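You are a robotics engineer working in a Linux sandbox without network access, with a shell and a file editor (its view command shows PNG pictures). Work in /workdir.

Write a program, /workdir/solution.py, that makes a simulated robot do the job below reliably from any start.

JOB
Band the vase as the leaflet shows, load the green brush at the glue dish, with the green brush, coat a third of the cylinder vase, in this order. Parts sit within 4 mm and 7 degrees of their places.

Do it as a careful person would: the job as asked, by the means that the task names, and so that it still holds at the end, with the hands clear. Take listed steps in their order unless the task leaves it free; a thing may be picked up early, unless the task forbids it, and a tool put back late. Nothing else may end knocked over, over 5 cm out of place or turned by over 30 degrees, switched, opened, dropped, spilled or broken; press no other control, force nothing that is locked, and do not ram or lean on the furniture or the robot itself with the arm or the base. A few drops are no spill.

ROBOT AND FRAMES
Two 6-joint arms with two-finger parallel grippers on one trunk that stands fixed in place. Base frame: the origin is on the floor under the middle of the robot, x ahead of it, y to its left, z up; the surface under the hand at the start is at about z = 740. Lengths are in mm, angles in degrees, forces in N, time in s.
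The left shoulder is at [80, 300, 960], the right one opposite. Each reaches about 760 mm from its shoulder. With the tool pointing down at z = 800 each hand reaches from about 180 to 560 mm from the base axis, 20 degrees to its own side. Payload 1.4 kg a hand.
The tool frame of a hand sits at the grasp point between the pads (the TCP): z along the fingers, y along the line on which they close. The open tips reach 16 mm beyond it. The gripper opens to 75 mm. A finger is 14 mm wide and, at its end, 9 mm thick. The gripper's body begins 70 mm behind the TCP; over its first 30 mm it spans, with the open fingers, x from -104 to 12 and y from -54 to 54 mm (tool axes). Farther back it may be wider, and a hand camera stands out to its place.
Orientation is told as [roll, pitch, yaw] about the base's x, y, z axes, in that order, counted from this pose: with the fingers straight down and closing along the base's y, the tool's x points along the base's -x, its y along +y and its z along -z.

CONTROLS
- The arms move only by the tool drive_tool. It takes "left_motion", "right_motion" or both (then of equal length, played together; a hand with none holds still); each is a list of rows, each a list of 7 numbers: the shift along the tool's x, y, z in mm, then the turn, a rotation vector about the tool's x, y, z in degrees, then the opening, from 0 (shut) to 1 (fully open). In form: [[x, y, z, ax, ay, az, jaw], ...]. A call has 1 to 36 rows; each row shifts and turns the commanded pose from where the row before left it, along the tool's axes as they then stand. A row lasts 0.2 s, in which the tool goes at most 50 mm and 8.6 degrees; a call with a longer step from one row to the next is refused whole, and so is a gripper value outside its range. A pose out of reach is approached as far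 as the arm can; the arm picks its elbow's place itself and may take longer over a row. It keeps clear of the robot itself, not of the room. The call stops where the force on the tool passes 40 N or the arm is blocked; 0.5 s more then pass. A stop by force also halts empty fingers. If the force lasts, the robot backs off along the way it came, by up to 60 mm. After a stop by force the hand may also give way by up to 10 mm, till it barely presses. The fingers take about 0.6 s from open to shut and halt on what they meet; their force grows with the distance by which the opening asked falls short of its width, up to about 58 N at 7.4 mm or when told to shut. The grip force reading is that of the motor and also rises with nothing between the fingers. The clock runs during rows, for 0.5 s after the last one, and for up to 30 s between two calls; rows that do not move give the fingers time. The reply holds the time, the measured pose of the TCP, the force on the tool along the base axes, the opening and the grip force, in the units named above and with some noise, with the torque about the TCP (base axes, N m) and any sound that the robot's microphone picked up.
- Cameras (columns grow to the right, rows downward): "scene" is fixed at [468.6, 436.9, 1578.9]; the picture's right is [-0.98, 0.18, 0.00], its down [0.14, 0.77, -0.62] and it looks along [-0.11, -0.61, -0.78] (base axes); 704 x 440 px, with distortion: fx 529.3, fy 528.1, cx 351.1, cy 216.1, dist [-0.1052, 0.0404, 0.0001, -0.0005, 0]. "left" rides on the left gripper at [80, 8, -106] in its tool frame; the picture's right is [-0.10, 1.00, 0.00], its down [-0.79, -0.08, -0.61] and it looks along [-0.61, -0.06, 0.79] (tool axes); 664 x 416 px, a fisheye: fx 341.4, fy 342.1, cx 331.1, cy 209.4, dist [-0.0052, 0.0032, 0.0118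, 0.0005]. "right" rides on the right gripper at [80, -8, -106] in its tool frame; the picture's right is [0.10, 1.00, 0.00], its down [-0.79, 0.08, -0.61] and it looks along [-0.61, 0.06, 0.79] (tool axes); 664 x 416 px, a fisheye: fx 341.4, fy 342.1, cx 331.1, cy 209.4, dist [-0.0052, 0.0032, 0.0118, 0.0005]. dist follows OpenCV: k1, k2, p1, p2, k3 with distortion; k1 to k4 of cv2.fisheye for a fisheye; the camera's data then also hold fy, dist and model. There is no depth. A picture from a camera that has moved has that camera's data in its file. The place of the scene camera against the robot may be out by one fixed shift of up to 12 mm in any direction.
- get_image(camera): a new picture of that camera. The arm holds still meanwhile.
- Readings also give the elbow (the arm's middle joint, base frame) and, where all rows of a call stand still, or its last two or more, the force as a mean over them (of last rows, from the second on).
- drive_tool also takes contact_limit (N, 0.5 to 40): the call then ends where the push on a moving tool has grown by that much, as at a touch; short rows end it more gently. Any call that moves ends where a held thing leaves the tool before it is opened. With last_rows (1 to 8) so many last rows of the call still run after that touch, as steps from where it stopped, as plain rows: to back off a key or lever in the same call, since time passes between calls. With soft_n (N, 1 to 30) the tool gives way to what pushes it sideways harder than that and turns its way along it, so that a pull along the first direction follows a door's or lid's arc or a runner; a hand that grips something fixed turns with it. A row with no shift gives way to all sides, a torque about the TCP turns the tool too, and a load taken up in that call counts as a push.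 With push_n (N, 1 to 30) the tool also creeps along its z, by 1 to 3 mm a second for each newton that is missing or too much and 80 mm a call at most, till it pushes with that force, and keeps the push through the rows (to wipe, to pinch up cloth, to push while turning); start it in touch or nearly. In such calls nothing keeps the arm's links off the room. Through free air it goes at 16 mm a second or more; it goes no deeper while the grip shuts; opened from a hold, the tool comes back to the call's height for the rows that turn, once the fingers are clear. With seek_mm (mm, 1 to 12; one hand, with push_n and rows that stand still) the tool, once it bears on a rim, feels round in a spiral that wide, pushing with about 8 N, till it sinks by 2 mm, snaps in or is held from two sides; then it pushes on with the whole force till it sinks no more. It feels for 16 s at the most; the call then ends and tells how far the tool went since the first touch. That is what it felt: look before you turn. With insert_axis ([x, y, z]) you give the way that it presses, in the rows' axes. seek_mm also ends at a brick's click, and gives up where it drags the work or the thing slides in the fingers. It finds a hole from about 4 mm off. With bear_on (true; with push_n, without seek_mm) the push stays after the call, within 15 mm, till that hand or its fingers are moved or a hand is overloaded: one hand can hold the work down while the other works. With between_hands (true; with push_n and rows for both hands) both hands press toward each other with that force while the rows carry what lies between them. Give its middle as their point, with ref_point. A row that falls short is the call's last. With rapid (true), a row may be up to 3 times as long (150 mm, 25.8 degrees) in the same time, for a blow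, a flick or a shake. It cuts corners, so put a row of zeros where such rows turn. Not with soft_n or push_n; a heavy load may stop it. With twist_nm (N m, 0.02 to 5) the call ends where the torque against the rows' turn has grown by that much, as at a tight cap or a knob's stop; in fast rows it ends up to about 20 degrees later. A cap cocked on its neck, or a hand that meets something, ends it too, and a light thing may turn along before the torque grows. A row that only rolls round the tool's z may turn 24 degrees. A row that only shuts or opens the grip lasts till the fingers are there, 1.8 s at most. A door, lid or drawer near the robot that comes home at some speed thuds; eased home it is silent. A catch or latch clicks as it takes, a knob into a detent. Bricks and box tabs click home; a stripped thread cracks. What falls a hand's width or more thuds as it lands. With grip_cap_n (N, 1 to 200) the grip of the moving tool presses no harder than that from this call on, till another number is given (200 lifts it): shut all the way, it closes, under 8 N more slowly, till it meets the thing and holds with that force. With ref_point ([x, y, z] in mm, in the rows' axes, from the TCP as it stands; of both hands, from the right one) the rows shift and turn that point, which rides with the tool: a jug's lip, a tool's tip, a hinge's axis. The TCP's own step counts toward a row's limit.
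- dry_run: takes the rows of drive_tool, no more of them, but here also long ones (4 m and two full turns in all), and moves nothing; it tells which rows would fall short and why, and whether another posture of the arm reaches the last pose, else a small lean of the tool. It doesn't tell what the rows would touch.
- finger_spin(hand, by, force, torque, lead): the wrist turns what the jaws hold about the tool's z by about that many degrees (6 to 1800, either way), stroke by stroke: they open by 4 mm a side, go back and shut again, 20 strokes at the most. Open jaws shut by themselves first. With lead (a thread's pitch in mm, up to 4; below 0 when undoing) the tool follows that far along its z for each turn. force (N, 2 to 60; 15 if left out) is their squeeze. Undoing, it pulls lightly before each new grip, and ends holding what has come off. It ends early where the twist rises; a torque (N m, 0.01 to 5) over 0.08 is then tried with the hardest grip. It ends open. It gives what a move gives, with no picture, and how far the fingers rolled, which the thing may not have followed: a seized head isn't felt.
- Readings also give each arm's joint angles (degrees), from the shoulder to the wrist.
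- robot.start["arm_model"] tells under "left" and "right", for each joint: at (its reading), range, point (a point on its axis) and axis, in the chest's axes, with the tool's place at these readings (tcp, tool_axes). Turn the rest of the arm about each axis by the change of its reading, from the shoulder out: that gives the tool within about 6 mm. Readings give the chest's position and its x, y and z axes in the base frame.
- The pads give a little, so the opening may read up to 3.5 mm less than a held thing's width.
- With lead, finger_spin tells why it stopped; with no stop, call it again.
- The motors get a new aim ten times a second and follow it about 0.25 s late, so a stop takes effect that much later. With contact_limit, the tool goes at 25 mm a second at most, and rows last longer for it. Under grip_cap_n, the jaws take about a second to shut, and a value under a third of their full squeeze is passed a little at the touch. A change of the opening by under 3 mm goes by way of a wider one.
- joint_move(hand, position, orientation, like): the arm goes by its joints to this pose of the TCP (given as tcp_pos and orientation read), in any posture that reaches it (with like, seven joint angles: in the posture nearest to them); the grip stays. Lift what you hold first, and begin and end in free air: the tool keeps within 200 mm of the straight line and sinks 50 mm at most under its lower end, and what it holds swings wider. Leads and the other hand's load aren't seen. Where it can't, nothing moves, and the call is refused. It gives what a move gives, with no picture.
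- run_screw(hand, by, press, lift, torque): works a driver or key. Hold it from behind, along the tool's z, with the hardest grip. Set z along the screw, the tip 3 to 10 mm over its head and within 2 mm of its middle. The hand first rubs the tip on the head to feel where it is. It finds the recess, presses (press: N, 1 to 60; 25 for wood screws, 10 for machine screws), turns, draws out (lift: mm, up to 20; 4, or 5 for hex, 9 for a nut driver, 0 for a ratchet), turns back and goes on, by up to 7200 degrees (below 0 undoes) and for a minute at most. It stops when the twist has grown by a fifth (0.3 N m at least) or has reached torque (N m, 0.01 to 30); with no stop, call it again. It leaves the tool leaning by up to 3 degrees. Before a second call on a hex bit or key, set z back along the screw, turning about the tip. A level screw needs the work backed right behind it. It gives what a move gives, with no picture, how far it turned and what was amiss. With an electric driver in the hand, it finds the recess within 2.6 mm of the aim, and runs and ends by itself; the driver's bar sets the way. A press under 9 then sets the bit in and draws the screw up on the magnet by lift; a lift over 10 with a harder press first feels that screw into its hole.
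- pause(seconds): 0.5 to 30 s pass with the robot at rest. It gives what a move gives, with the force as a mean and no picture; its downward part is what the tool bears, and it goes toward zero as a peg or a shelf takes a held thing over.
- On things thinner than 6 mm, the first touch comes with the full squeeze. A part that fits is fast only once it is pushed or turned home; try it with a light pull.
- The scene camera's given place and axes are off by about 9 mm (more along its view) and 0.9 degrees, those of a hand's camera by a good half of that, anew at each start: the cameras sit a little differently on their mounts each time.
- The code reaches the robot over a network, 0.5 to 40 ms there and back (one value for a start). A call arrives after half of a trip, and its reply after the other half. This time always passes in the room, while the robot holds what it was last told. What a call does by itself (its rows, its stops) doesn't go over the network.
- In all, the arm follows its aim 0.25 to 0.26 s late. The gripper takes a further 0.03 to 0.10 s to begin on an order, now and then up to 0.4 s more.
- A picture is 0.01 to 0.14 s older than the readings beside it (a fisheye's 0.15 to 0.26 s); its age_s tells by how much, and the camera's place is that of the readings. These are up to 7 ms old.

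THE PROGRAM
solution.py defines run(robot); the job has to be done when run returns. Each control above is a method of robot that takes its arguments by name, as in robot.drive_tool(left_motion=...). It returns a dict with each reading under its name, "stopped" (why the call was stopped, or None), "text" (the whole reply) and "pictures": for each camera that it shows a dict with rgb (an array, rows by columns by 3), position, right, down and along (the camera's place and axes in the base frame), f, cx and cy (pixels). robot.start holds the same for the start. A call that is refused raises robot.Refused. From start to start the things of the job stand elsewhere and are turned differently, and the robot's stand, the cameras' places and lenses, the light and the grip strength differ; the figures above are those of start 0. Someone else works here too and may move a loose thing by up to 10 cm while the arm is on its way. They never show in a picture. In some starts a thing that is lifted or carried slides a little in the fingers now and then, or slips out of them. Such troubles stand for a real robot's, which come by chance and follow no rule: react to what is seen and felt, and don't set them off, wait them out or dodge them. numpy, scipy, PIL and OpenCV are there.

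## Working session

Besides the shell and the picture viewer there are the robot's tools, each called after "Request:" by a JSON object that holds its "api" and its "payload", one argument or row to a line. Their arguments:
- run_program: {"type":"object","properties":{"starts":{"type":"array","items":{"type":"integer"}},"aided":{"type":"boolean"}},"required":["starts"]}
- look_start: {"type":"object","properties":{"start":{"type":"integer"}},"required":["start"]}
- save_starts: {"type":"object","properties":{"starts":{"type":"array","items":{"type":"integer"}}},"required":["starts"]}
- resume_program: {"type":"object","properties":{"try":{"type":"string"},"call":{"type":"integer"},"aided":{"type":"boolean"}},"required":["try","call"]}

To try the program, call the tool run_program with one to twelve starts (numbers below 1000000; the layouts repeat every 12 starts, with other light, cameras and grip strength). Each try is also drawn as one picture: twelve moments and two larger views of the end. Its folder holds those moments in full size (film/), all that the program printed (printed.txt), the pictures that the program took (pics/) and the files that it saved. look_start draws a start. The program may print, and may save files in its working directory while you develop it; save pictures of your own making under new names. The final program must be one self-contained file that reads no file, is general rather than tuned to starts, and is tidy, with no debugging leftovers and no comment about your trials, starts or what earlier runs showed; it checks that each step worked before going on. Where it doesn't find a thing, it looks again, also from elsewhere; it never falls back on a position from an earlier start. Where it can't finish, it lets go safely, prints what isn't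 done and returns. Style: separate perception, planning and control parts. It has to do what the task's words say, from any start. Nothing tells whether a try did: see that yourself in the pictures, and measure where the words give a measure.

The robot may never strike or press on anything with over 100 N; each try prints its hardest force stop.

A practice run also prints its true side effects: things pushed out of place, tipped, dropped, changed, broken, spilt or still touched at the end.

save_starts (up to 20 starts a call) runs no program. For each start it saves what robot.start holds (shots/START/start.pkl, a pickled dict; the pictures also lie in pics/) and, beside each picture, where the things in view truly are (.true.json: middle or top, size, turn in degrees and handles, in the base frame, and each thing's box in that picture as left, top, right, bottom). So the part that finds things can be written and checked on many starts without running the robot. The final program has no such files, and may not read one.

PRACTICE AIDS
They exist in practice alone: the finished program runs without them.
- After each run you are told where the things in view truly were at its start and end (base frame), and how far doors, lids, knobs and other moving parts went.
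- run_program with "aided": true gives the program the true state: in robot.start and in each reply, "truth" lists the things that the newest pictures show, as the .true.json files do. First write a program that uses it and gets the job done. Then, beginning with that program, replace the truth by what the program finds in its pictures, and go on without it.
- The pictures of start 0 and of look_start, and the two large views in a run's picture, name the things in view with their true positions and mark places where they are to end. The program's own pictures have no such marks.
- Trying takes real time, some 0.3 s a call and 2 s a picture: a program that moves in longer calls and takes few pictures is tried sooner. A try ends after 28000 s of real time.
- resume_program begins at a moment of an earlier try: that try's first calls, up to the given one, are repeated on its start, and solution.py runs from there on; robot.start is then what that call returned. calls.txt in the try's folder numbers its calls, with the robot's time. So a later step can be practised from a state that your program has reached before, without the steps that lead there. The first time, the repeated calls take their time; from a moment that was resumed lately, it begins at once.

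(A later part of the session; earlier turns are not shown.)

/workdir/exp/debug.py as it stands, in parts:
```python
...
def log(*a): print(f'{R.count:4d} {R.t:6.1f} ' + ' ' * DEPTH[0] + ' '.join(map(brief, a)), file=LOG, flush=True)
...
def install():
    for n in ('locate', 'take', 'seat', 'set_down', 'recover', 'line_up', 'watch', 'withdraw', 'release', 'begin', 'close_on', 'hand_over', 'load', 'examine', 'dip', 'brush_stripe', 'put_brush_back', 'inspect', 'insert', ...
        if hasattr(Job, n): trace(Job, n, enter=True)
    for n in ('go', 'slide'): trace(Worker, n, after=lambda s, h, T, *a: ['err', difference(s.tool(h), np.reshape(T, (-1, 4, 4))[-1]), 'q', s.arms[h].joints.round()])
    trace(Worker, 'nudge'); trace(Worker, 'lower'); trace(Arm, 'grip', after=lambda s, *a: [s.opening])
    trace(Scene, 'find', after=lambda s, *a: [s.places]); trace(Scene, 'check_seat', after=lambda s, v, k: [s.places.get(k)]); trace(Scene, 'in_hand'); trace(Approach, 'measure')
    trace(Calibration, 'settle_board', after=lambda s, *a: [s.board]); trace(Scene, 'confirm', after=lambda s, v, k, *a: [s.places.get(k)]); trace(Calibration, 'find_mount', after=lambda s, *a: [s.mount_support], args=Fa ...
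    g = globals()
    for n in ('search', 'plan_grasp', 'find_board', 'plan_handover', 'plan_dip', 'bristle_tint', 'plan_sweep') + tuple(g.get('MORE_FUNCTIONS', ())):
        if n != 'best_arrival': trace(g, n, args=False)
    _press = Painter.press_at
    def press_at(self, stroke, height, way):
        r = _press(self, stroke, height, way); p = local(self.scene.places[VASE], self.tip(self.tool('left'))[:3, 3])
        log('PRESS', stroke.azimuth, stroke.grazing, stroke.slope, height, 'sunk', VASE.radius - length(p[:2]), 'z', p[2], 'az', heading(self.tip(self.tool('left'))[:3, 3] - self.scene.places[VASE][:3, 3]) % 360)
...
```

Request:
{"api": "run_program", "payload": {
  "starts": [60,61,62,63,64,65,66,67,68,69,70,71],
  "aided": true
}}

```text
start 60: the program ran to its end; ended at 234 s after 103 calls; force stops 0; side effects: none; picture: runs/033_start60/film.png
truly, at the start (base frame, mm): glass pedestal middle [410.0, -245.0, 780.0], turned 48.0 degrees; cylinder vase middle [534.0, -84.0, 820.0], turned -95.0 degrees; wide rhinestone band middle [208.0, -277.0, 757.0], turned -142.0 degrees; lipped rhinestone band middle [310.0, -334.0, 756.0], turned -101.0 degrees; green brush middle [331.0, -97.0, 771.0], turned -130.0 degrees; glue dish middle [621.0, 40.0, 753.0], turned -3.0 degrees; vase leaflet middle [526.0, -386.0, 873.0], turned -132.0 degrees; vase project board middle [385.0, -158.0, 756.0], turned -130.0 degrees
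truly, at the end (base frame, mm): glass pedestal middle [410.0, -245.0, 780.0], turned 48.0 degrees; cylinder vase middle [410.0, -245.0, 870.0], turned -106.0 degrees; wide rhinestone band middle [216.0, -273.0, 758.0], turned -144.0 degrees; lipped rhinestone band middle [310.0, -334.0, 756.0], turned -101.0 degrees; green brush middle [331.0, -97.0, 771.0], turned -130.0 degrees; glue dish middle [621.0, 40.0, 753.0], turned -3.0 degrees; vase leaflet middle [526.0, -386.0, 873.0], turned -132.0 degrees; vase project board middle [385.0, -158.0, 756.0], turned -130.0 degrees
Setback in 'seat the wide band': the fingers have not closed on the wide band.
Setback in 'seat the wide band': a move of the right arm fell short.
Setback in 'seat the wide band': a move of the right arm fell short.
Setback in 'seat the wide band': a move of the right arm fell short.
Setback in 'seat the wide band': a move of the right arm fell short.
Not done: seat the wide band; seat the lipped band; take the brush; load the brush; coat a third of the vase; check the banded vase.
By the glue that has left the bristles, about 0% of the vase is coated.
sim time 234.4 calls 103 pics 29 cpu 90

start 61: the program ran to its end; ended at 1077 s after 529 calls; force stops 0; side effects: none; picture: runs/033_start61/film.png
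truly, at the start (base frame, mm): glass pedestal middle [453.0, -74.0, 780.0], turned -140.0 degrees; cylinder vase middle [612.0, -80.0, 809.0], turned 90.0 degrees; wide rhinestone band middle [240.0, -146.0, 758.0], turned 24.0 degrees; lipped rhinestone band middle [406.0, -231.0, 753.0], turned 117.0 degrees; green brush middle [362.0, 16.0, 771.0], turned -135.0 degrees; glue dish middle [709.0, 131.0, 753.0], turned 20.0 degrees; vase project board middle [410.0, -49.0, 756.0], turned -135.0 degrees; vase leaflet middle [630.0, -213.0, 873.0], turned -135.0 degrees
truly, at the end (base frame, mm): glass pedestal middle [453.0, -74.0, 780.0], turned -140.0 degrees; cylinder vase middle [453.0, -75.0, 870.0], turned 157.0 degrees; wide rhinestone band middle [452.0, -74.0, 822.0], turned 73.0 degrees; lipped rhinestone band middle [453.0, -74.0, 938.0], turned 180.0 degrees; green brush middle [367.0, 21.0, 771.0], turned -134.0 degrees; glue dish middle [713.0, 129.0, 753.0], turned 20.0 degrees; vase project board middle [410.0, -50.0, 756.0], turned -135.0 degrees; vase leaflet middle [630.0, -213.0, 873.0], turned -135.0 degrees
Setback in 'seat the vase': a move of the right arm fell short.
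Setback in 'seat the vase': a move of the right arm fell short.
Setback in 'check the banded vase': the wide band does not sit in its place.
Setback in 'seat the wide band': no hand can move the wide band to a better place.
Setback in 'seat the wide band': no hand can move the wide band to a better place.
Not done: seat the wide band; check the banded vase.
By the glue that has left the bristles, about 41% of the vase is coated.
sim time 1077.3 calls 527 pics 159 cpu 323

start 62: the program ran to its end; ended at 165 s after 94 calls; force stops 0; side effects: none; picture: runs/033_start62/film.png
truly, at the start (base frame, mm): glass pedestal middle [579.0, -48.0, 780.0], turned 80.0 degrees; cylinder vase middle [571.0, 90.0, 820.0], turned 145.0 degrees; wide rhinestone band middle [411.0, -247.0, 758.0], turned 159.0 degrees; lipped rhinestone band middle [513.0, -210.0, 756.0], turned -154.0 degrees; green brush middle [400.0, -85.0, 771.0], turned -89.0 degrees; glue dish middle [482.0, 258.0, 753.0], turned -109.0 degrees; vase project board middle [480.0, -96.0, 756.0], turned -89.0 degrees
truly, at the end (base frame, mm): glass pedestal middle [526.0, -76.0, 780.0], turned 80.0 degrees; cylinder vase middle [481.0, -150.0, 820.0], turned 137.0 degrees; wide rhinestone band middle [411.0, -247.0, 758.0], turned 159.0 degrees; lipped rhinestone band middle [513.0, -210.0, 756.0], turned -154.0 degrees; green brush middle [400.0, -85.0, 771.0], turned -89.0 degrees; glue dish middle [482.0, 258.0, 753.0], turned -109.0 degrees; vase project board middle [480.0, -96.0, 756.0], turned -89.0 degrees
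Setback in 'seat the vase': the vase and its seat are not both to be seen.
Setback in 'seat the vase': the vase and its seat are not both to be seen.
Setback in 'seat the vase': the vase and its seat are not both to be seen.
Setback in 'seat the vase': the vase and its seat are not both to be seen.
Setback in 'seat the vase': the vase and its seat are not both to be seen.
Not done: seat the vase; seat the wide band; seat the lipped band; take the brush; load the brush; coat a third of the vase; check the banded vase.
By the glue that has left the bristles, about 0% of the vase is coated.
sim time 165.2 calls 94 pics 36 cpu 58

start 63: the program ran to its end; ended at 402 s after 227 calls; force stops 0; side effects: none; picture: runs/033_start63/film.png
truly, at the start (base frame, mm): glass pedestal middle [457.0, 54.0, 780.0], turned -54.0 degrees; cylinder vase middle [552.0, -112.0, 820.0], turned 50.0 degrees; wide rhinestone band middle [276.0, -191.0, 758.0], turned -135.0 degrees; lipped rhinestone band middle [344.0, -322.0, 754.0], turned 37.0 degrees; green brush middle [277.0, -37.0, 746.0], turned -132.0 degrees; glue dish middle [641.0, 76.0, 753.0], turned 177.0 degrees; vase project board middle [410.0, -120.0, 756.0], turned -135.0 degrees; vase leaflet middle [653.0, -225.0, 873.0], turned -132.0 degrees
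truly, at the end (base frame, mm): glass pedestal middle [458.0, 55.0, 780.0], turned -54.0 degrees; cylinder vase middle [458.0, 55.0, 870.0], turned 71.0 degrees; wide rhinestone band middle [458.0, 55.0, 822.0], turned -95.0 degrees; lipped rhinestone band middle [403.0, -15.0, 756.0], turned 44.0 degrees; green brush middle [277.0, -37.0, 746.0], turned -132.0 degrees; glue dish middle [641.0, 76.0, 753.0], turned 177.0 degrees; vase project board middle [410.0, -120.0, 756.0], turned -135.0 degrees; vase leaflet middle [653.0, -225.0, 873.0], turned -132.0 degrees
Setback in 'seat the lipped band': the lipped band and its seat are not both to be seen.
Setback in 'seat the lipped band': the lipped band does not sit in its place.
2135, in locate
    self.scene.find(views, self.missing())
    ~~~~~~~~~~~~~~~^^^^^^^^^^^^^^^^^^^^^^^
  File "solution.py", line 2639, in g
    try: r = f(*a, **k)
             ~^^^^^^^^^
  File "solution.py", line 1216, in find
    self.check_seat(views, kind, SURE_SUPPORT)
    ~~~~~~~~~~~~~~~^^^^^^^^^^^^^^^^^^^^^^^^^^^
  File "solution.py", line 2642, in g
    if not enter or r is not None: log(name, *([] if enter else shown), '=', r, *(after(*a) if after else []), *([f'cpu{t:.1f}'] if t > 1 and not enter else []))
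                                                                                  ~~~~~^^^^
TypeError: install.<locals>.<lambda>() takes 3 positional arguments but 4 were given

sim time 402.4 calls 227 pics 100 cpu 87

start 64: the program ran to its end; ended at 592 s after 312 calls; force stops 1, the hardest at 40 N; side effects: none; picture: runs/033_start64/film.png
truly, at the start (base frame, mm): glass pedestal middle [416.0, -247.0, 780.0], turned 151.0 degrees; cylinder vase middle [511.0, -137.0, 820.0], turned -149.0 degrees; wide rhinestone band middle [208.0, -256.0, 758.0], turned -100.0 degrees; lipped rhinestone band middle [217.0, -397.0, 748.0], turned 138.0 degrees; green brush middle [287.0, -67.0, 750.0], turned -120.0 degrees; glue dish middle [620.0, 40.0, 753.0], turned 159.0 degrees; vase project board middle [375.0, -156.0, 756.0], turned -135.0 degrees; vase leaflet middle [594.0, -318.0, 873.0], turned -135.0 degrees
truly, at the end (base frame, mm): glass pedestal middle [425.0, -246.0, 780.0], turned 151.0 degrees; cylinder vase middle [425.0, -246.0, 870.0], turned -151.0 degrees; wide rhinestone band middle [425.0, -246.0, 822.0], turned 124.0 degrees; lipped rhinestone band middle [425.0, -246.0, 938.0], turned -138.0 degrees; green brush middle [298.0, -72.0, 745.0], turned -136.0 degrees; glue dish middle [620.0, 40.0, 753.0], turned 159.0 degrees; vase project board middle [377.0, -156.0, 756.0], turned -135.0 degrees; vase leaflet middle [594.0, -318.0, 873.0], turned -135.0 degrees
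Setback in 'seat the vase': the vase and its seat are not both to be seen.
Setback in 'take the brush': the right arm stopped: stopped in row 1 (right hand): the force on the tool passed its limit at 40 N (the readings are from after the stop); the commanded pose is now the measured one.
Setback in 'take the brush': the fingers have not closed on the brush.
Setback in 'take the brush': no hand can take the brush.
Setback in 'take the brush': no hand can take the brush.
Not done: take the brush; load the brush; coat a third of the vase; check the banded vase.
By the glue that has left the bristles, about 0% of the vase is coated.
sim time 592.4 calls 312 pics 117 cpu 135

start 65: the program ran to its end; ended at 413 s after 240 calls; force stops 0; side effects: none; picture: runs/033_start65/film.png
truly, at the start (base frame, mm): glass pedestal middle [437.0, 123.0, 780.0], turned -2.0 degrees; cylinder vase middle [550.0, -48.0, 820.0], turned 145.0 degrees; wide rhinestone band middle [200.0, -149.0, 758.0], turned 99.0 degrees; lipped rhinestone band middle [341.0, -277.0, 756.0], turned -115.0 degrees; green brush middle [242.0, -8.0, 746.0], turned 47.0 degrees; glue dish middle [693.0, 92.0, 753.0], turned -19.0 degrees; vase project board middle [375.0, -85.0, 756.0], turned -135.0 degrees; vase leaflet middle [584.0, -256.0, 873.0], turned -137.0 degrees
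truly, at the end (base frame, mm): glass pedestal middle [454.0, -79.0, 780.0], turned -33.0 degrees; cylinder vase middle [454.0, -78.0, 870.0], turned 118.0 degrees; wide rhinestone band middle [208.0, -142.0, 758.0], turned 94.0 degrees; lipped rhinestone band middle [344.0, -277.0, 755.0], turned -115.0 degrees; green brush middle [242.0, -8.0, 746.0], turned 47.0 degrees; glue dish middle [693.0, 92.0, 753.0], turned -19.0 degrees; vase leaflet middle [584.0, -256.0, 873.0], turned -137.0 degrees; vase project board middle [377.0, -83.0, 756.0], turned -135.0 degrees
Setback in 'stand the pedestal within reach': the right arm stopped: stopped in row 12 (right hand): the held thing left the tool; the commanded pose is now the measured one.
Setback in 'seat the vase': the right arm stopped: stopped in row 25 (right hand): the arm was blocked; the commanded pose is now the measured one.
Setback in 'seat the vase': the vase and its seat are not both to be seen.
Setback in 'seat the vase': the pedestal is not where it was.
Setback in 'seat the wide band': the fingers have not closed on the wide band.
Not done: find the things; seat the wide band; seat the lipped band; take the brush; load the brush; coat a third of the vase; check the banded vase.
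By the glue that has left the bristles, about 0% of the vase is coated.
sim time 413.4 calls 240 pics 95 cpu 103

start 66: the program ran to its end; ended at 1207 s after 494 calls; force stops 0; side effects: none; picture: runs/033_start66/film.png
truly, at the start (base frame, mm): glass pedestal middle [498.0, -143.0, 780.0], turned 44.0 degrees; cylinder vase middle [679.0, -11.0, 820.0], turned -92.0 degrees; wide rhinestone band middle [320.0, -114.0, 758.0], turned 10.0 degrees; lipped rhinestone band middle [395.0, -222.0, 756.0], turned 24.0 degrees; green brush middle [449.0, 10.0, 771.0], turned -141.0 degrees; glue dish middle [718.0, 174.0, 753.0], turned 173.0 degrees; vase project board middle [490.0, -59.0, 756.0], turned -141.0 degrees; vase leaflet middle [701.0, -213.0, 873.0], turned -134.0 degrees
truly, at the end (base frame, mm): glass pedestal middle [498.0, -144.0, 780.0], turned 44.0 degrees; cylinder vase middle [499.0, -143.0, 870.0], turned -110.0 degrees; wide rhinestone band middle [499.0, -143.0, 822.0], turned -11.0 degrees; lipped rhinestone band middle [499.0, -144.0, 938.0], turned 32.0 degrees; green brush middle [452.0, 11.0, 771.0], turned -141.0 degrees; glue dish middle [753.0, 162.0, 753.0], turned 180.0 degrees; vase project board middle [490.0, -60.0, 756.0], turned -141.0 degrees
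Setback in 'check the banded vase': the wide band does not sit in its place.
Setback in 'seat the wide band': no hand can move the wide band to a better place.
Setback in 'seat the wide band': no hand can move the wide band to a better place.
Setback in 'seat the wide band': no hand can move the wide band to a better place.
Setback in 'seat the wide band': no hand can move the wide band to a better place.
Not done: seat the wide band; check the banded vase.
By the glue that has left the bristles, about 38% of the vase is coated.
sim time 1207.0 calls 494 pics 134 cpu 394

start 67: the program ran to its end; ended at 518 s after 246 calls; force stops 0; side effects: none; picture: runs/033_start67/film.png
truly, at the start (base frame, mm): glass pedestal middle [437.0, -150.0, 780.0], turned -127.0 degrees; cylinder vase middle [508.0, 60.0, 820.0], turned 118.0 degrees; wide rhinestone band middle [311.0, -85.0, 758.0], turned -135.0 degrees; lipped rhinestone band middle [346.0, -225.0, 753.0], turned -23.0 degrees; green brush middle [330.0, 69.0, 746.0], turned -138.0 degrees; glue dish middle [626.0, 211.0, 753.0], turned 42.0 degrees; vase leaflet middle [628.0, -203.0, 873.0], turned -135.0 degrees; vase project board middle [445.0, -14.0, 756.0], turned -135.0 degrees; teal ribbon spool middle [354.0, -714.0, 754.0], turned -135.0 degrees
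truly, at the end (base frame, mm): glass pedestal middle [438.0, -152.0, 780.0], turned -127.0 degrees; cylinder vase middle [438.0, -151.0, 870.0], turned 95.0 degrees; wide rhinestone band middle [438.0, -151.0, 822.0], turned -155.0 degrees; lipped rhinestone band middle [438.0, -151.0, 938.0], turned -46.0 degrees; green brush middle [332.0, 64.0, 745.0], turned -137.0 degrees; glue dish middle [626.0, 211.0, 753.0], turned 42.0 degrees; vase leaflet middle [628.0, -203.0, 873.0], turned -135.0 degrees; vase project board middle [448.0, -16.0, 756.0], turned -135.0 degrees
Setback in 'coat a third of the vase': the brush does not sit in the fingers as it should.
Setback in 'coat a third of the vase': the brush does not sit in the fingers as it should.
Setback in 'coat a third of the vase': the brush does not sit in the fingers as it should.
Setback in 'see how much glue has gone on': the brush does not sit in the fingers as it should.
Setback in 'load the brush': the brush does not sit in the fingers as it should.
Not done: load the brush; coat a third of the vase; put the brush back; check the banded vase.
By the glue that has left the bristles, about 0% of the vase is coated.
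sim time 518.0 calls 246 pics 82 cpu 128

start 68: the program ran to its end; ended at 1238 s after 552 calls; force stops 0; side effects: none; picture: runs/033_start68/film.png
truly, at the start (base frame, mm): glass pedestal middle [498.0, 154.0, 778.0], turned -48.0 degrees; cylinder vase middle [503.0, 11.0, 820.0], turned -46.0 degrees; wide rhinestone band middle [311.0, -156.0, 758.0], turned -135.0 degrees; lipped rhinestone band middle [363.0, -284.0, 756.0], turned -50.0 degrees; green brush middle [362.0, 7.0, 750.0], turned 65.0 degrees; glue dish middle [759.0, 116.0, 753.0], turned -101.0 degrees; vase project board middle [445.0, -85.0, 756.0], turned -135.0 degrees; vase leaflet middle [653.0, -240.0, 873.0], turned -133.0 degrees
truly, at the end (base frame, mm): glass pedestal middle [470.0, -124.0, 780.0], turned -78.0 degrees; cylinder vase middle [471.0, -123.0, 870.0], turned -75.0 degrees; wide rhinestone band middle [471.0, -123.0, 822.0], turned -166.0 degrees; lipped rhinestone band middle [471.0, -124.0, 938.0], turned -108.0 degrees; green brush middle [366.0, 15.0, 749.0], turned 66.0 degrees; glue dish middle [762.0, 115.0, 753.0], turned -101.0 degrees; vase project board middle [446.0, -85.0, 756.0], turned -135.0 degrees; vase leaflet middle [653.0, -240.0, 873.0], turned -133.0 degrees
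Setback in 'seat the lipped band': the lipped band does not sit in the fingers as it should.
Setback in 'check the banded vase': the wide band does not sit in its place.
2135, in locate
    self.scene.find(views, self.missing())
    ~~~~~~~~~~~~~~~^^^^^^^^^^^^^^^^^^^^^^^
  File "solution.py", line 2639, in g
    try: r = f(*a, **k)
             ~^^^^^^^^^
  File "solution.py", line 1216, in find
    self.check_seat(views, kind, SURE_SUPPORT)
    ~~~~~~~~~~~~~~~^^^^^^^^^^^^^^^^^^^^^^^^^^^
  File "solution.py", line 2642, in g
    if not enter or r is not None: log(name, *([] if enter else shown), '=', r, *(after(*a) if after else []), *([f'cpu{t:.1f}'] if t > 1 and not enter else []))
                                                                                  ~~~~~^^^^
TypeError: install.<locals>.<lambda>() takes 3 positional arguments but 4 were given

sim time 1238.5 calls 552 pics 152 cpu 180

start 69: the program ran to its end; ended at 531 s after 252 calls; force stops 0; side effects: none; picture: runs/033_start69/film.png
truly, at the start (base frame, mm): glass pedestal middle [512.0, -98.0, 780.0], turned 177.0 degrees; cylinder vase middle [573.0, 2.0, 820.0], turned -138.0 degrees; wide rhinestone band middle [317.0, -116.0, 758.0], turned -41.0 degrees; lipped rhinestone band middle [392.0, -202.0, 756.0], turned -46.0 degrees; green brush middle [449.0, 5.0, 771.0], turned -138.0 degrees; glue dish middle [734.0, 169.0, 753.0], turned -82.0 degrees; vase project board middle [493.0, -62.0, 756.0], turned -138.0 degrees; vase leaflet middle [688.0, -264.0, 873.0], turned -145.0 degrees
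truly, at the end (base frame, mm): glass pedestal middle [511.0, -98.0, 780.0], turned 177.0 degrees; cylinder vase middle [511.0, -99.0, 870.0], turned -153.0 degrees; wide rhinestone band middle [510.0, -99.0, 822.0], turned -50.0 degrees; lipped rhinestone band middle [510.0, -99.0, 938.0], turned -34.0 degrees; green brush middle [602.0, 37.0, 753.0], turned -22.0 degrees; glue dish middle [735.0, 169.0, 753.0], turned -82.0 degrees; vase project board middle [493.0, -62.0, 756.0], turned -138.0 degrees; vase leaflet middle [688.0, -264.0, 873.0], turned -145.0 degrees
Setback in 'seat the wide band': the wide band is not where it was.
Setback in 'seat the wide band': a move of the right arm fell short.
Setback in 'load the brush': the left arm stopped: stopped in row 9 (left hand): the held thing left the tool; the commanded pose is now the measured one.
Setback in 'take the brush': no hand can take the brush.
Setback in 'take the brush': no hand can take the brush.
Not done: take the brush; load the brush; coat a third of the vase; check the banded vase.
By the glue that has left the bristles, about 8% of the vase is coated.
sim time 530.9 calls 252 pics 87 cpu 126

start 70: the program ran to its end; ended at 646 s after 292 calls; force stops 0; side effects: none; picture: runs/033_start70/film.png
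truly, at the start (base frame, mm): glass pedestal middle [551.0, 182.0, 779.0], turned -49.0 degrees; cylinder vase middle [661.0, 121.0, 812.0], turned -134.0 degrees; wide rhinestone band middle [327.0, -69.0, 758.0], turned -139.0 degrees; lipped rhinestone band middle [424.0, -141.0, 756.0], turned 132.0 degrees; green brush middle [434.0, 39.0, 754.0], turned 155.0 degrees; glue dish middle [659.0, 305.0, 753.0], turned 20.0 degrees; vase project board middle [445.0, -14.0, 756.0], turned -135.0 degrees; vase leaflet middle [683.0, -128.0, 873.0], turned -134.0 degrees; teal ribbon spool middle [354.0, -714.0, 754.0], turned -135.0 degrees
truly, at the end (base frame, mm): glass pedestal middle [450.0, -48.0, 780.0], turned -75.0 degrees; cylinder vase middle [449.0, -49.0, 870.0], turned -156.0 degrees; wide rhinestone band middle [449.0, -49.0, 822.0], turned -148.0 degrees; lipped rhinestone band middle [449.0, -49.0, 938.0], turned 135.0 degrees; green brush middle [435.0, 34.0, 753.0], turned -137.0 degrees; glue dish middle [660.0, 305.0, 753.0], turned 20.0 degrees; vase project board middle [445.0, -14.0, 756.0], turned -135.0 degrees
Setback in 'coat a third of the vase': the brush does not sit in the fingers as it should.
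Setback in 'coat a third of the vase': the left arm stopped: stopped in row 9 (left hand): the held thing left the tool; the commanded pose is now the measured one.
Setback in 'take the brush': no hand can take the brush.
Setback in 'take the brush': no hand can take the brush.
Setback in 'take the brush': no hand can take the brush.
Not done: take the brush; coat a third of the vase; check the banded vase.
By the glue that has left the bristles, about 10% of the vase is coated.
sim time 645.6 calls 292 pics 90 cpu 134

start 71: the program ran to its end; ended at 24 s after 14 calls; force stops 0; side effects: none; picture: runs/033_start71/film.png
truly, at the start (base frame, mm): glass pedestal middle [499.0, 25.0, 780.0], turned 136.0 degrees; cylinder vase middle [669.0, -38.0, 812.0], turned -32.0 degrees; wide rhinestone band middle [271.0, -45.0, 758.0], turned -56.0 degrees; lipped rhinestone band middle [366.0, -216.0, 754.0], turned 57.0 degrees; green brush middle [346.0, -29.0, 754.0], turned -45.0 degrees; glue dish middle [649.0, 181.0, 753.0], turned 42.0 degrees; vase leaflet middle [665.0, -177.0, 873.0], turned -135.0 degrees; vase project board middle [445.0, -14.0, 756.0], turned -135.0 degrees; teal ribbon spool middle [354.0, -714.0, 754.0], turned -135.0 degrees
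truly, at the end (base frame, mm): glass pedestal middle [499.0, 25.0, 780.0], turned 136.0 degrees; cylinder vase middle [669.0, -38.0, 812.0], turned -32.0 degrees; wide rhinestone band middle [271.0, -45.0, 758.0], turned -56.0 degrees; lipped rhinestone band middle [366.0, -216.0, 754.0], turned 57.0 degrees; green brush middle [346.0, -29.0, 754.0], turned -45.0 degrees; glue dish middle [649.0, 181.0, 753.0], turned 42.0 degrees; vase project board middle [445.0, -14.0, 756.0], turned -135.0 degrees; vase leaflet middle [665.0, -177.0, 873.0], turned -135.0 degrees
2135, in locate
    self.scene.find(views, self.missing())
    ~~~~~~~~~~~~~~~^^^^^^^^^^^^^^^^^^^^^^^
  File "solution.py", line 2639, in g
    try: r = f(*a, **k)
             ~^^^^^^^^^
  File "solution.py", line 1216, in find
    self.check_seat(views, kind, SURE_SUPPORT)
    ~~~~~~~~~~~~~~~^^^^^^^^^^^^^^^^^^^^^^^^^^^
  File "solution.py", line 2642, in g
    if not enter or r is not None: log(name, *([] if enter else shown), '=', r, *(after(*a) if after else []), *([f'cpu{t:.1f}'] if t > 1 and not enter else []))
                                                                                  ~~~~~^^^^
TypeError: install.<locals>.<lambda>() takes 3 positional arguments but 4 were given

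sim time 24.4 calls 14 pics 6 cpu 71
```

```bash
cd /workdir; du -sh runs/033*| tr '\n' ' '; cut -c1-260 runs/033_start60/log.txt | sed -n '1,400p' | grep -v "^ *[0-9]* *[0-9.]* *\. " | tail -90
```

```text
15M	runs/033_start60 59M	runs/033_start61 18M	runs/033_start62 38M	runs/033_start63 44M	runs/033_start64 36M	runs/033_start65 52M	runs/033_start66 33M	runs/033_start67 55M	runs/033_start68 35M	runs/033_start69 36M	runs/033_start70 7.4M	runs/033_start71   49  124.0     grip Arm 0 = None 7.70
  49  124.0 PRINT Setback in 'seat the wide band': the fingers have not closed on the wide band.
  49  124.0 > recover
  51  125.9  > back_out left
  52  128.0  grip Arm 30.00 = None 30.30
  52  128.0  > back_out right
  53  131.0 == state saved
  53  131.0 > locate
  54  134.2  go right <275.0,-320.0,985.0 t0.0 y180> = None err [ 2.53 -1.38 -0.9  -0.17 -0.11  0.22] q [ -5.  -2. 107.  76.  89.  -6.]
  56  138.5  look left V19
  57  142.9  go left <275.0,320.0,985.0 t0.0 y180> = None err [-0.12  0.82  0.98  0.25  0.43 -0.13] q [  5.  -2. 107.  77.  91.   7.]
  59  145.3  look right V20
  60  147.6  go right <275.0,-320.0,985.0 t0.0 y180> = None err [ 1.35 -0.44 -0.31 -0.07  0.17 -0.08] q [ -5.  -2. 107.  77.  89.  -6.]
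  61  147.6  look scene V21
  61  147.6   search = (M(<219.6,-276.0,748.4 t3.1 y0> s0.69 n299) M(<313.3,-334.0,748.6 t5.6 y0> s0.33 n257) M(<309.2,-327.1,750.5 t12.3 y1> s0.31 n256) M(<323.2,-331.5,748.1 t12.9 y-1> s0.27 n238)) cpu2.7
  61  147.6   confirm (V19 V20 V21) wide band = True <219.5,-276.7,749.0 t0.7 y0>
  61  147.6  find (V19 V20 V21) (wide band) = None {leaflet:<462.8,-325.0,740.0 t0.0 y-133> brush:<335.1,-100.0,772.8 t2.2 y-130> glue dish:<625.9,39.6,740.0 t0.3 y-2> lipped band:<314.9,-337.6,748.2 t0.5 y-0> pedestal:<415.4,-249.3,748.7 t0.8 y0> vase:<415.1,
  61  147.6 == state saved
  61  147.6 > seat wide band
  61  147.6  plan_grasp = Grasp(right tilt15 [-8.92  0.   18.35] off60 open75) cpu4.4
  61  147.6  > take wide band Grasp(right tilt15 [-8.92  0.   18.35] off60 open75)
  61  147.6   > close_on wide band Grasp(right tilt15 [-8.92  0.   18.35] off60 open75)
  62  156.6    grip Arm 75.00 = None 75.10
  63  160.3    go right <225.7,-267.5,827.1 t14.5 y-120> = None err [-2.07 -0.29  0.85  0.35  0.32  0.2 ] q [ 27.  10. 137.  47.  95. -35.]
  64  160.3    look right V22
  64  160.3    confirm (V22) wide band None = True <219.5,-275.7,748.1 t0.2 y0>
  65  161.8     SHORT time_s: 161.8 | right hand out of reach, approached as far as the arm can: row 3 (row 3: the arm would meet the robot's body; short by 7.0 mm and 0.0 degrees) | right joints allow a turn about the tool's z of: [120.0, 0.0] | head pan, til
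  66  162.6 PRINT Setback in 'seat the wide band': a move of the right arm fell short.
  66  162.6 > recover
  68  164.5  > back_out left
  68  164.5  > back_out right
  69  167.6 == state saved
  69  167.6 > seat wide band
  70  171.1  go right <275.0,-320.0,985.0 t0.0 y180> = None err [-0.75  0.77 -0.44  0.05  0.19  0.01] q [ -4.  -3. 107.  77.  88.  -6.]
  70  171.1  plan_grasp = Grasp(right tilt15 [-8.92  0.   18.35] off60 open75) cpu4.3
  70  171.1  > take wide band Grasp(right tilt15 [-8.92  0.   18.35] off60 open75)
  70  171.1   > close_on wide band Grasp(right tilt15 [-8.92  0.   18.35] off60 open75)
  71  176.3    grip Arm 75.00 = None 75.10
  72  180.2    go right <225.1,-265.7,826.1 t14.9 y-120> = None err [-1.43  1.1  -0.62  0.23 -0.08 -0.06] q [ 28.  10. 137.  46.  96. -33.]
  73  180.2    look right V23
  73  180.2    confirm (V23) wide band None = True <219.6,-275.9,748.0 t0.1 y0>
  74  182.2    slide right <221.8,-271.8,799.9 t15.0 y-120> 60 = None err [-0.87 -0.02  2.17 -0.14 -0.    0.16] q [ 27.  14. 140.  39.  97. -34.]
  75  182.2    look right V24
  75  182.2    confirm (V24) wide band None = True <219.8,-275.7,747.8 t0.2 y0>
  76  183.5     SHORT time_s: 183.5 | right hand out of reach, approached as far as the arm can: row 2 (row 2: the arm would meet the robot's body; short by 8.0 mm and 0.0 degrees) | right joints allow a turn about the tool's z of: [120.0, 0.0] | head pan, til
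  77  184.3 PRINT Setback in 'seat the wide band': a move of the right arm fell short.
  77  184.3 > recover
  79  186.2  > back_out left
  79  186.2  > back_out right
  80  189.3 == state saved
  80  189.3 > seat wide band
  81  192.7  go right <275.0,-320.0,985.0 t0.0 y180> = None err [ 0.14 -1.19 -1.72 -0.26  0.19  0.34] q [ -5.  -2. 107.  76.  89.  -6.]
  81  192.7  plan_grasp = Grasp(right tilt15 [-8.92  0.   18.35] off60 open75) cpu3.7
  81  192.7  > take wide band Grasp(right tilt15 [-8.92  0.   18.35] off60 open75)
  81  192.7   > close_on wide band Grasp(right tilt15 [-8.92  0.   18.35] off60 open75)
  82  197.4    grip Arm 75.00 = None 75.10
  83  201.2    go right <225.3,-265.7,825.9 t14.9 y-120> = None err [-0.29 -0.56 -0.75  0.13  0.03 -0.13] q [ 28.  11. 137.  46.  96. -34.]
  84  201.2    look right V25
  84  201.2    confirm (V25) wide band None = True <219.6,-275.9,748.1 t0.2 y0>
  85  203.3    slide right <221.8,-271.7,800.0 t15.0 y-120> 60 = None err [ 0.18  0.08 -0.47  0.09  0.3  -0.22] q [ 27.  15. 140.  39.  96. -34.]
  86  203.3    look right V26
  86  203.3    confirm (V26) wide band None = True <219.7,-275.7,747.7 t0.1 y0>
  87  204.6     SHORT time_s: 204.6 | right hand out of reach, approached as far as the arm can: row 2 (row 2: the arm would meet the robot's body; short by 3.0 mm and 0.0 degrees) | right joints allow a turn about the tool's z of: [120.0, 0.0] | head pan, til
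  88  205.4 PRINT Setback in 'seat the wide band': a move of the right arm fell short.
  88  205.4 > recover
  90  207.3  > back_out left
  90  207.3  > back_out right
  91  210.3 == state saved
  91  210.3 > seat wide band
  92  213.7  go right <275.0,-320.0,985.0 t0.0 y180> = None err [-2.45  0.58  0.24 -0.16  0.26  0.25] q [ -4.  -3. 107.  77.  89.  -6.]
  92  213.7  plan_grasp = Grasp(right tilt15 [-8.92  0.   18.35] off60 open75) cpu3.6
  92  213.7  > take wide band Grasp(right tilt15 [-8.92  0.   18.35] off60 open75)
  92  213.7   > close_on wide band Grasp(right tilt15 [-8.92  0.   18.35] off60 open75)
  93  218.3    grip Arm 75.00 = None 75.10
  94  221.8    go right <225.3,-265.7,825.7 t14.9 y-120> = None err [ 0.64  1.12  0.12  0.1   0.08 -0.04] q [ 28.  11. 137.  46.  96. -33.]
  95  221.8    look right V27
  95  221.8    confirm (V27) wide band None = True <219.7,-275.9,747.9 t0.1 y0>
  96  223.9    slide right <221.9,-271.8,799.8 t15.0 y-120> 60 = None err [-0.98 -0.52  2.    0.01  0.27 -0.19] q [ 26.  14. 140.  39.  96. -34.]
  97  223.9    look right V28
  97  223.9    confirm (V28) wide band None = True <219.7,-275.8,747.8 t0.1 y0>
  98  225.2     SHORT time_s: 225.2 | right hand out of reach, approached as far as the arm can: row 2 (row 2: the arm would meet the robot's body; short by 9.0 mm and 0.0 degrees) | right joints allow a turn about the tool's z of: [120.0, 0.0] | head pan, til
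  99  225.9 PRINT Setback in 'seat the wide band': a move of the right arm fell short.
  99  225.9 > recover
 101  227.8  > back_out left
 101  227.8  > back_out right
 102  230.9 == state saved
 103  234.4 go right <275.0,-320.0,985.0 t0.0 y180> = None err [ 1.41 -1.55 -0.08 -0.15  0.28  0.17] q [ -5.  -2. 106.  77.  89.  -6.]
 103  234.4 PRINT Not done: seat the wide band; seat the lipped band; take the brush; load the brush; coat a third of the vase; check the banded vase.
 103  234.4 PRINT By the glue that has left the bristles, about 0% of the vase is coated.
 103  234.4 END {leaflet:<462.8,-325.0,740.0 t0.0 y-133> brush:<335.1,-100.0,772.8 t2.2 y-130> glue dish:<625.9,39.6,740.0 t0.3 y-2> lipped band:<314.9,-337.6,748.2 t0.5 y-0> pedestal:<415.4,-249.3,748.7 t0.8 y0> vase:<415.1,-248.7,798.7 t0.8 y0> wide band:<21
```

View /workdir/runs/033_start60/film.png

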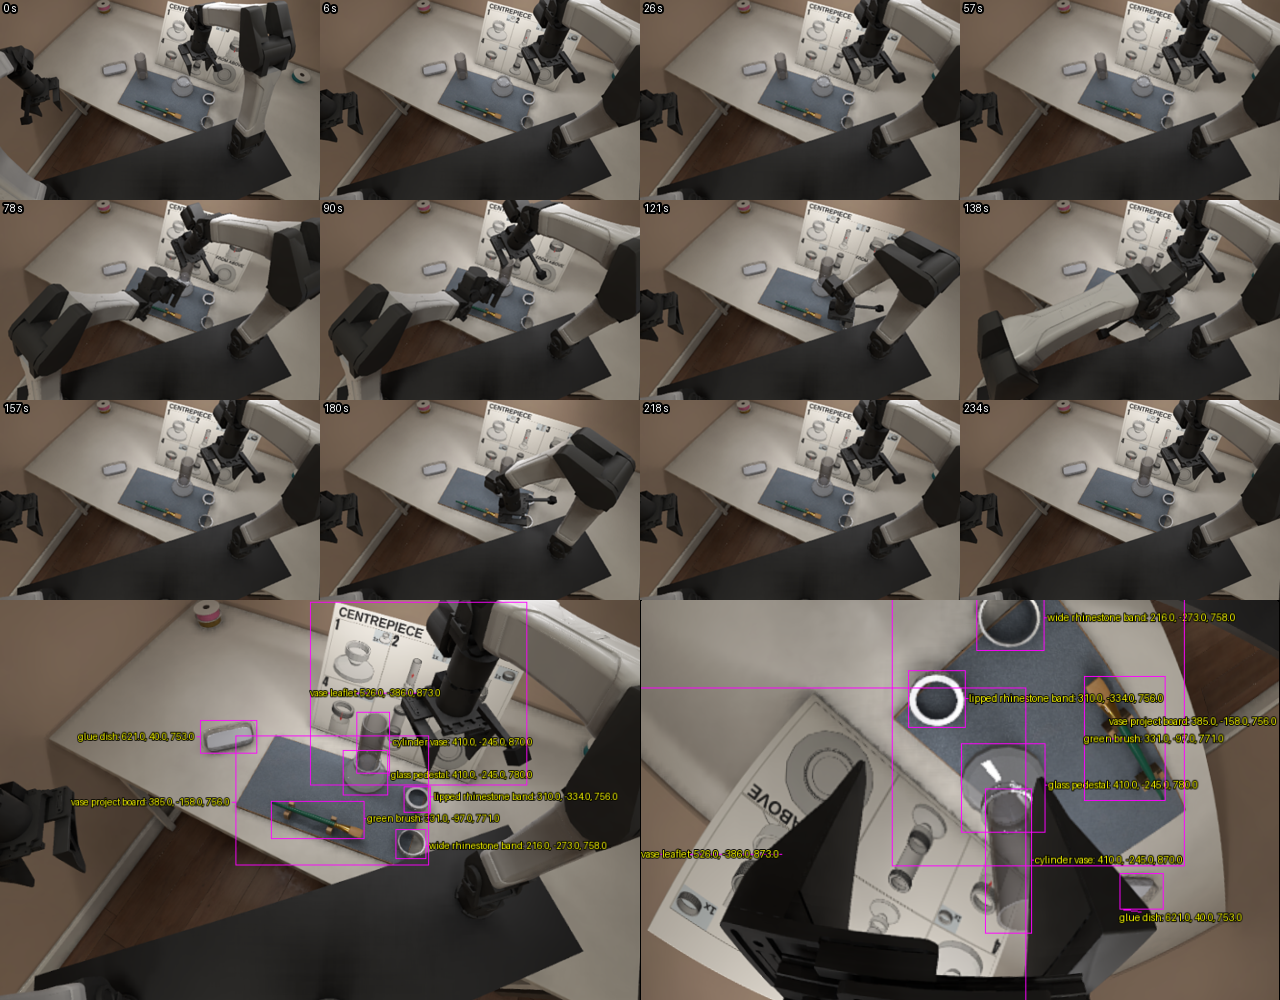

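```bash
cd /workdir && sed -i 's/after=lambda s, v, k: \[s.places.get(k)\]/after=lambda s, v, k, *a: [s.places.get(k)]/' exp/debug.py && cat > tools/lg.sh <<'EOF'
#!/bin/bash
# lg.sh RUN from to [width] : log lines of calls from..to without the match lines
awk -v a=$2 -v b=$3 '$1>=a && $1<=b' /workdir/runs/$1*/log.txt | grep -v "state saved" | { if [ -z "$ALL" ]; then grep -v "^ *[0-9]* *[0-9.]* *\. "; else cat; fi; } | cut -c1-${4:-230}
EOF
chmod +x tools/lg.sh; grep -h "SHORT" runs/033*/log.txt | cut -c1-330; tools/lg.sh 033_start60 36 49
```

```text
  65  161.8     SHORT time_s: 161.8 | right hand out of reach, approached as far as the arm can: row 3 (row 3: the arm would meet the robot's body; short by 7.0 mm and 0.0 degrees) | right joints allow a turn about the tool's z of: [120.0, 0.0] | head pan, tilt: [-17.8, 61.4]
  76  183.5     SHORT time_s: 183.5 | right hand out of reach, approached as far as the arm can: row 2 (row 2: the arm would meet the robot's body; short by 8.0 mm and 0.0 degrees) | right joints allow a turn about the tool's z of: [120.0, 0.0] | head pan, tilt: [-17.8, 61.4]
  87  204.6     SHORT time_s: 204.6 | right hand out of reach, approached as far as the arm can: row 2 (row 2: the arm would meet the robot's body; short by 3.0 mm and 0.0 degrees) | right joints allow a turn about the tool's z of: [120.0, 0.0] | head pan, tilt: [-17.8, 61.4]
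  98  225.2     SHORT time_s: 225.2 | right hand out of reach, approached as far as the arm can: row 2 (row 2: the arm would meet the robot's body; short by 9.0 mm and 0.0 degrees) | right joints allow a turn about the tool's z of: [120.0, 0.0] | head pan, tilt: [-17.8, 61.4]
  38   90.8    SHORT time_s: 90.8 | right hand out of reach, approached as far as the arm can: row 10 (row 10: the arm would meet the other arm; short by 3.0 mm and 0.0 degrees) | right joints allow a turn about the tool's z of: [110.0, 0.0]
  80  130.3    SHORT time_s: 130.3 | right hand out of reach, approached as far as the arm can: row 9 (row 9: the arm would meet the other arm; short by 3.0 mm and 0.0 degrees) | right joints allow a turn about the tool's z of: [100.0, 0.0]
  89  190.6   SHORT time_s: 190.6 | right hand out of reach, approached as far as the arm can: row 11 (row 11: the arm would meet the other arm; short by 5.0 mm and 0.0 degrees) | right joints allow a turn about the tool's z of: [110.0, 0.0]
  37   90.0  look right V15
  39   92.1  look left V16
  39   92.1  check_seat (V15 V16) vase = True <415.1,-248.7,798.7 t0.8 y0>
  39   92.1 > seat wide band
  40   97.3  go left <275.0,320.0,985.0 t0.0 y180> = None err [ 3.51 -0.64 -0.22  0.39 -0.88 -0.04] q [  5.  -3. 107.  75.  91.   6.]
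  41   99.7  go right <275.0,-320.0,985.0 t0.0 y180> = None err [ 1.01 -0.26  1.97 -0.29  0.02  0.31] q [ -4.  -3. 107.  77.  89.  -7.]
  41   99.7  plan_grasp = None cpu2.4
  41   99.7  > move wide band
  41   99.7   plan_grasp = Grasp(right tilt25 [ 4.03  0.   17.22] off60 open75) cpu5.0
  41   99.7   plan_grasp = Grasp(right tilt20 [-10.84  27.    18.79] off60 open30) cpu5.2
  41   99.7   > take wide band Grasp(right tilt20 [-10.84  27.    18.79] off60 open30)
  41   99.7    > close_on wide band Grasp(right tilt20 [-10.84  27.    18.79] off60 open30)
  42  113.7     grip Arm 30.00 = None 30.50
  43  116.9     go right <232.5,-292.9,828.5 t6.1 y-121> = None err [-1.16 -0.64  1.08  0.04  0.25 -0.08] q [ 18.  -1. 145.  40.  94. -44.]
  44  116.9     look right V17
  44  116.9     confirm (V17) wide band None = True <213.6,-277.5,748.0 t15.9 y-1>
  45  119.0     slide right <230.6,-295.4,802.1 t5.7 y-121> 60 = None err [-0.15 -0.63  0.55  0.02 -0.   -0.08] q [ 17.   3. 149.  30.  94. -44.]
  46  119.0     look right V18
  46  119.0     confirm (V18) wide band None = True <213.9,-277.6,748.3 t16.4 y-1>
  47  121.5     slide right <230.9,-298.6,770.0 t6.4 y-121> 40.00 = None err [-2.37 -0.96  0.14 -0.13  0.25  0.28] q [ 17.  10. 153.  18.  95. -44.]
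  48  122.8     slide right <230.9,-298.6,770.0 t6.4 y-121> 20.00 = None err [ 2.45  0.79  0.22  0.1  -0.53  0.12] q [ 17.  10. 153.  17.  95. -44.]
  49  124.0     grip Arm 0 = None 7.70
  49  124.0 PRINT Setback in 'seat the wide band': the fingers have not closed on the wide band.
  49  124.0 > recover
```

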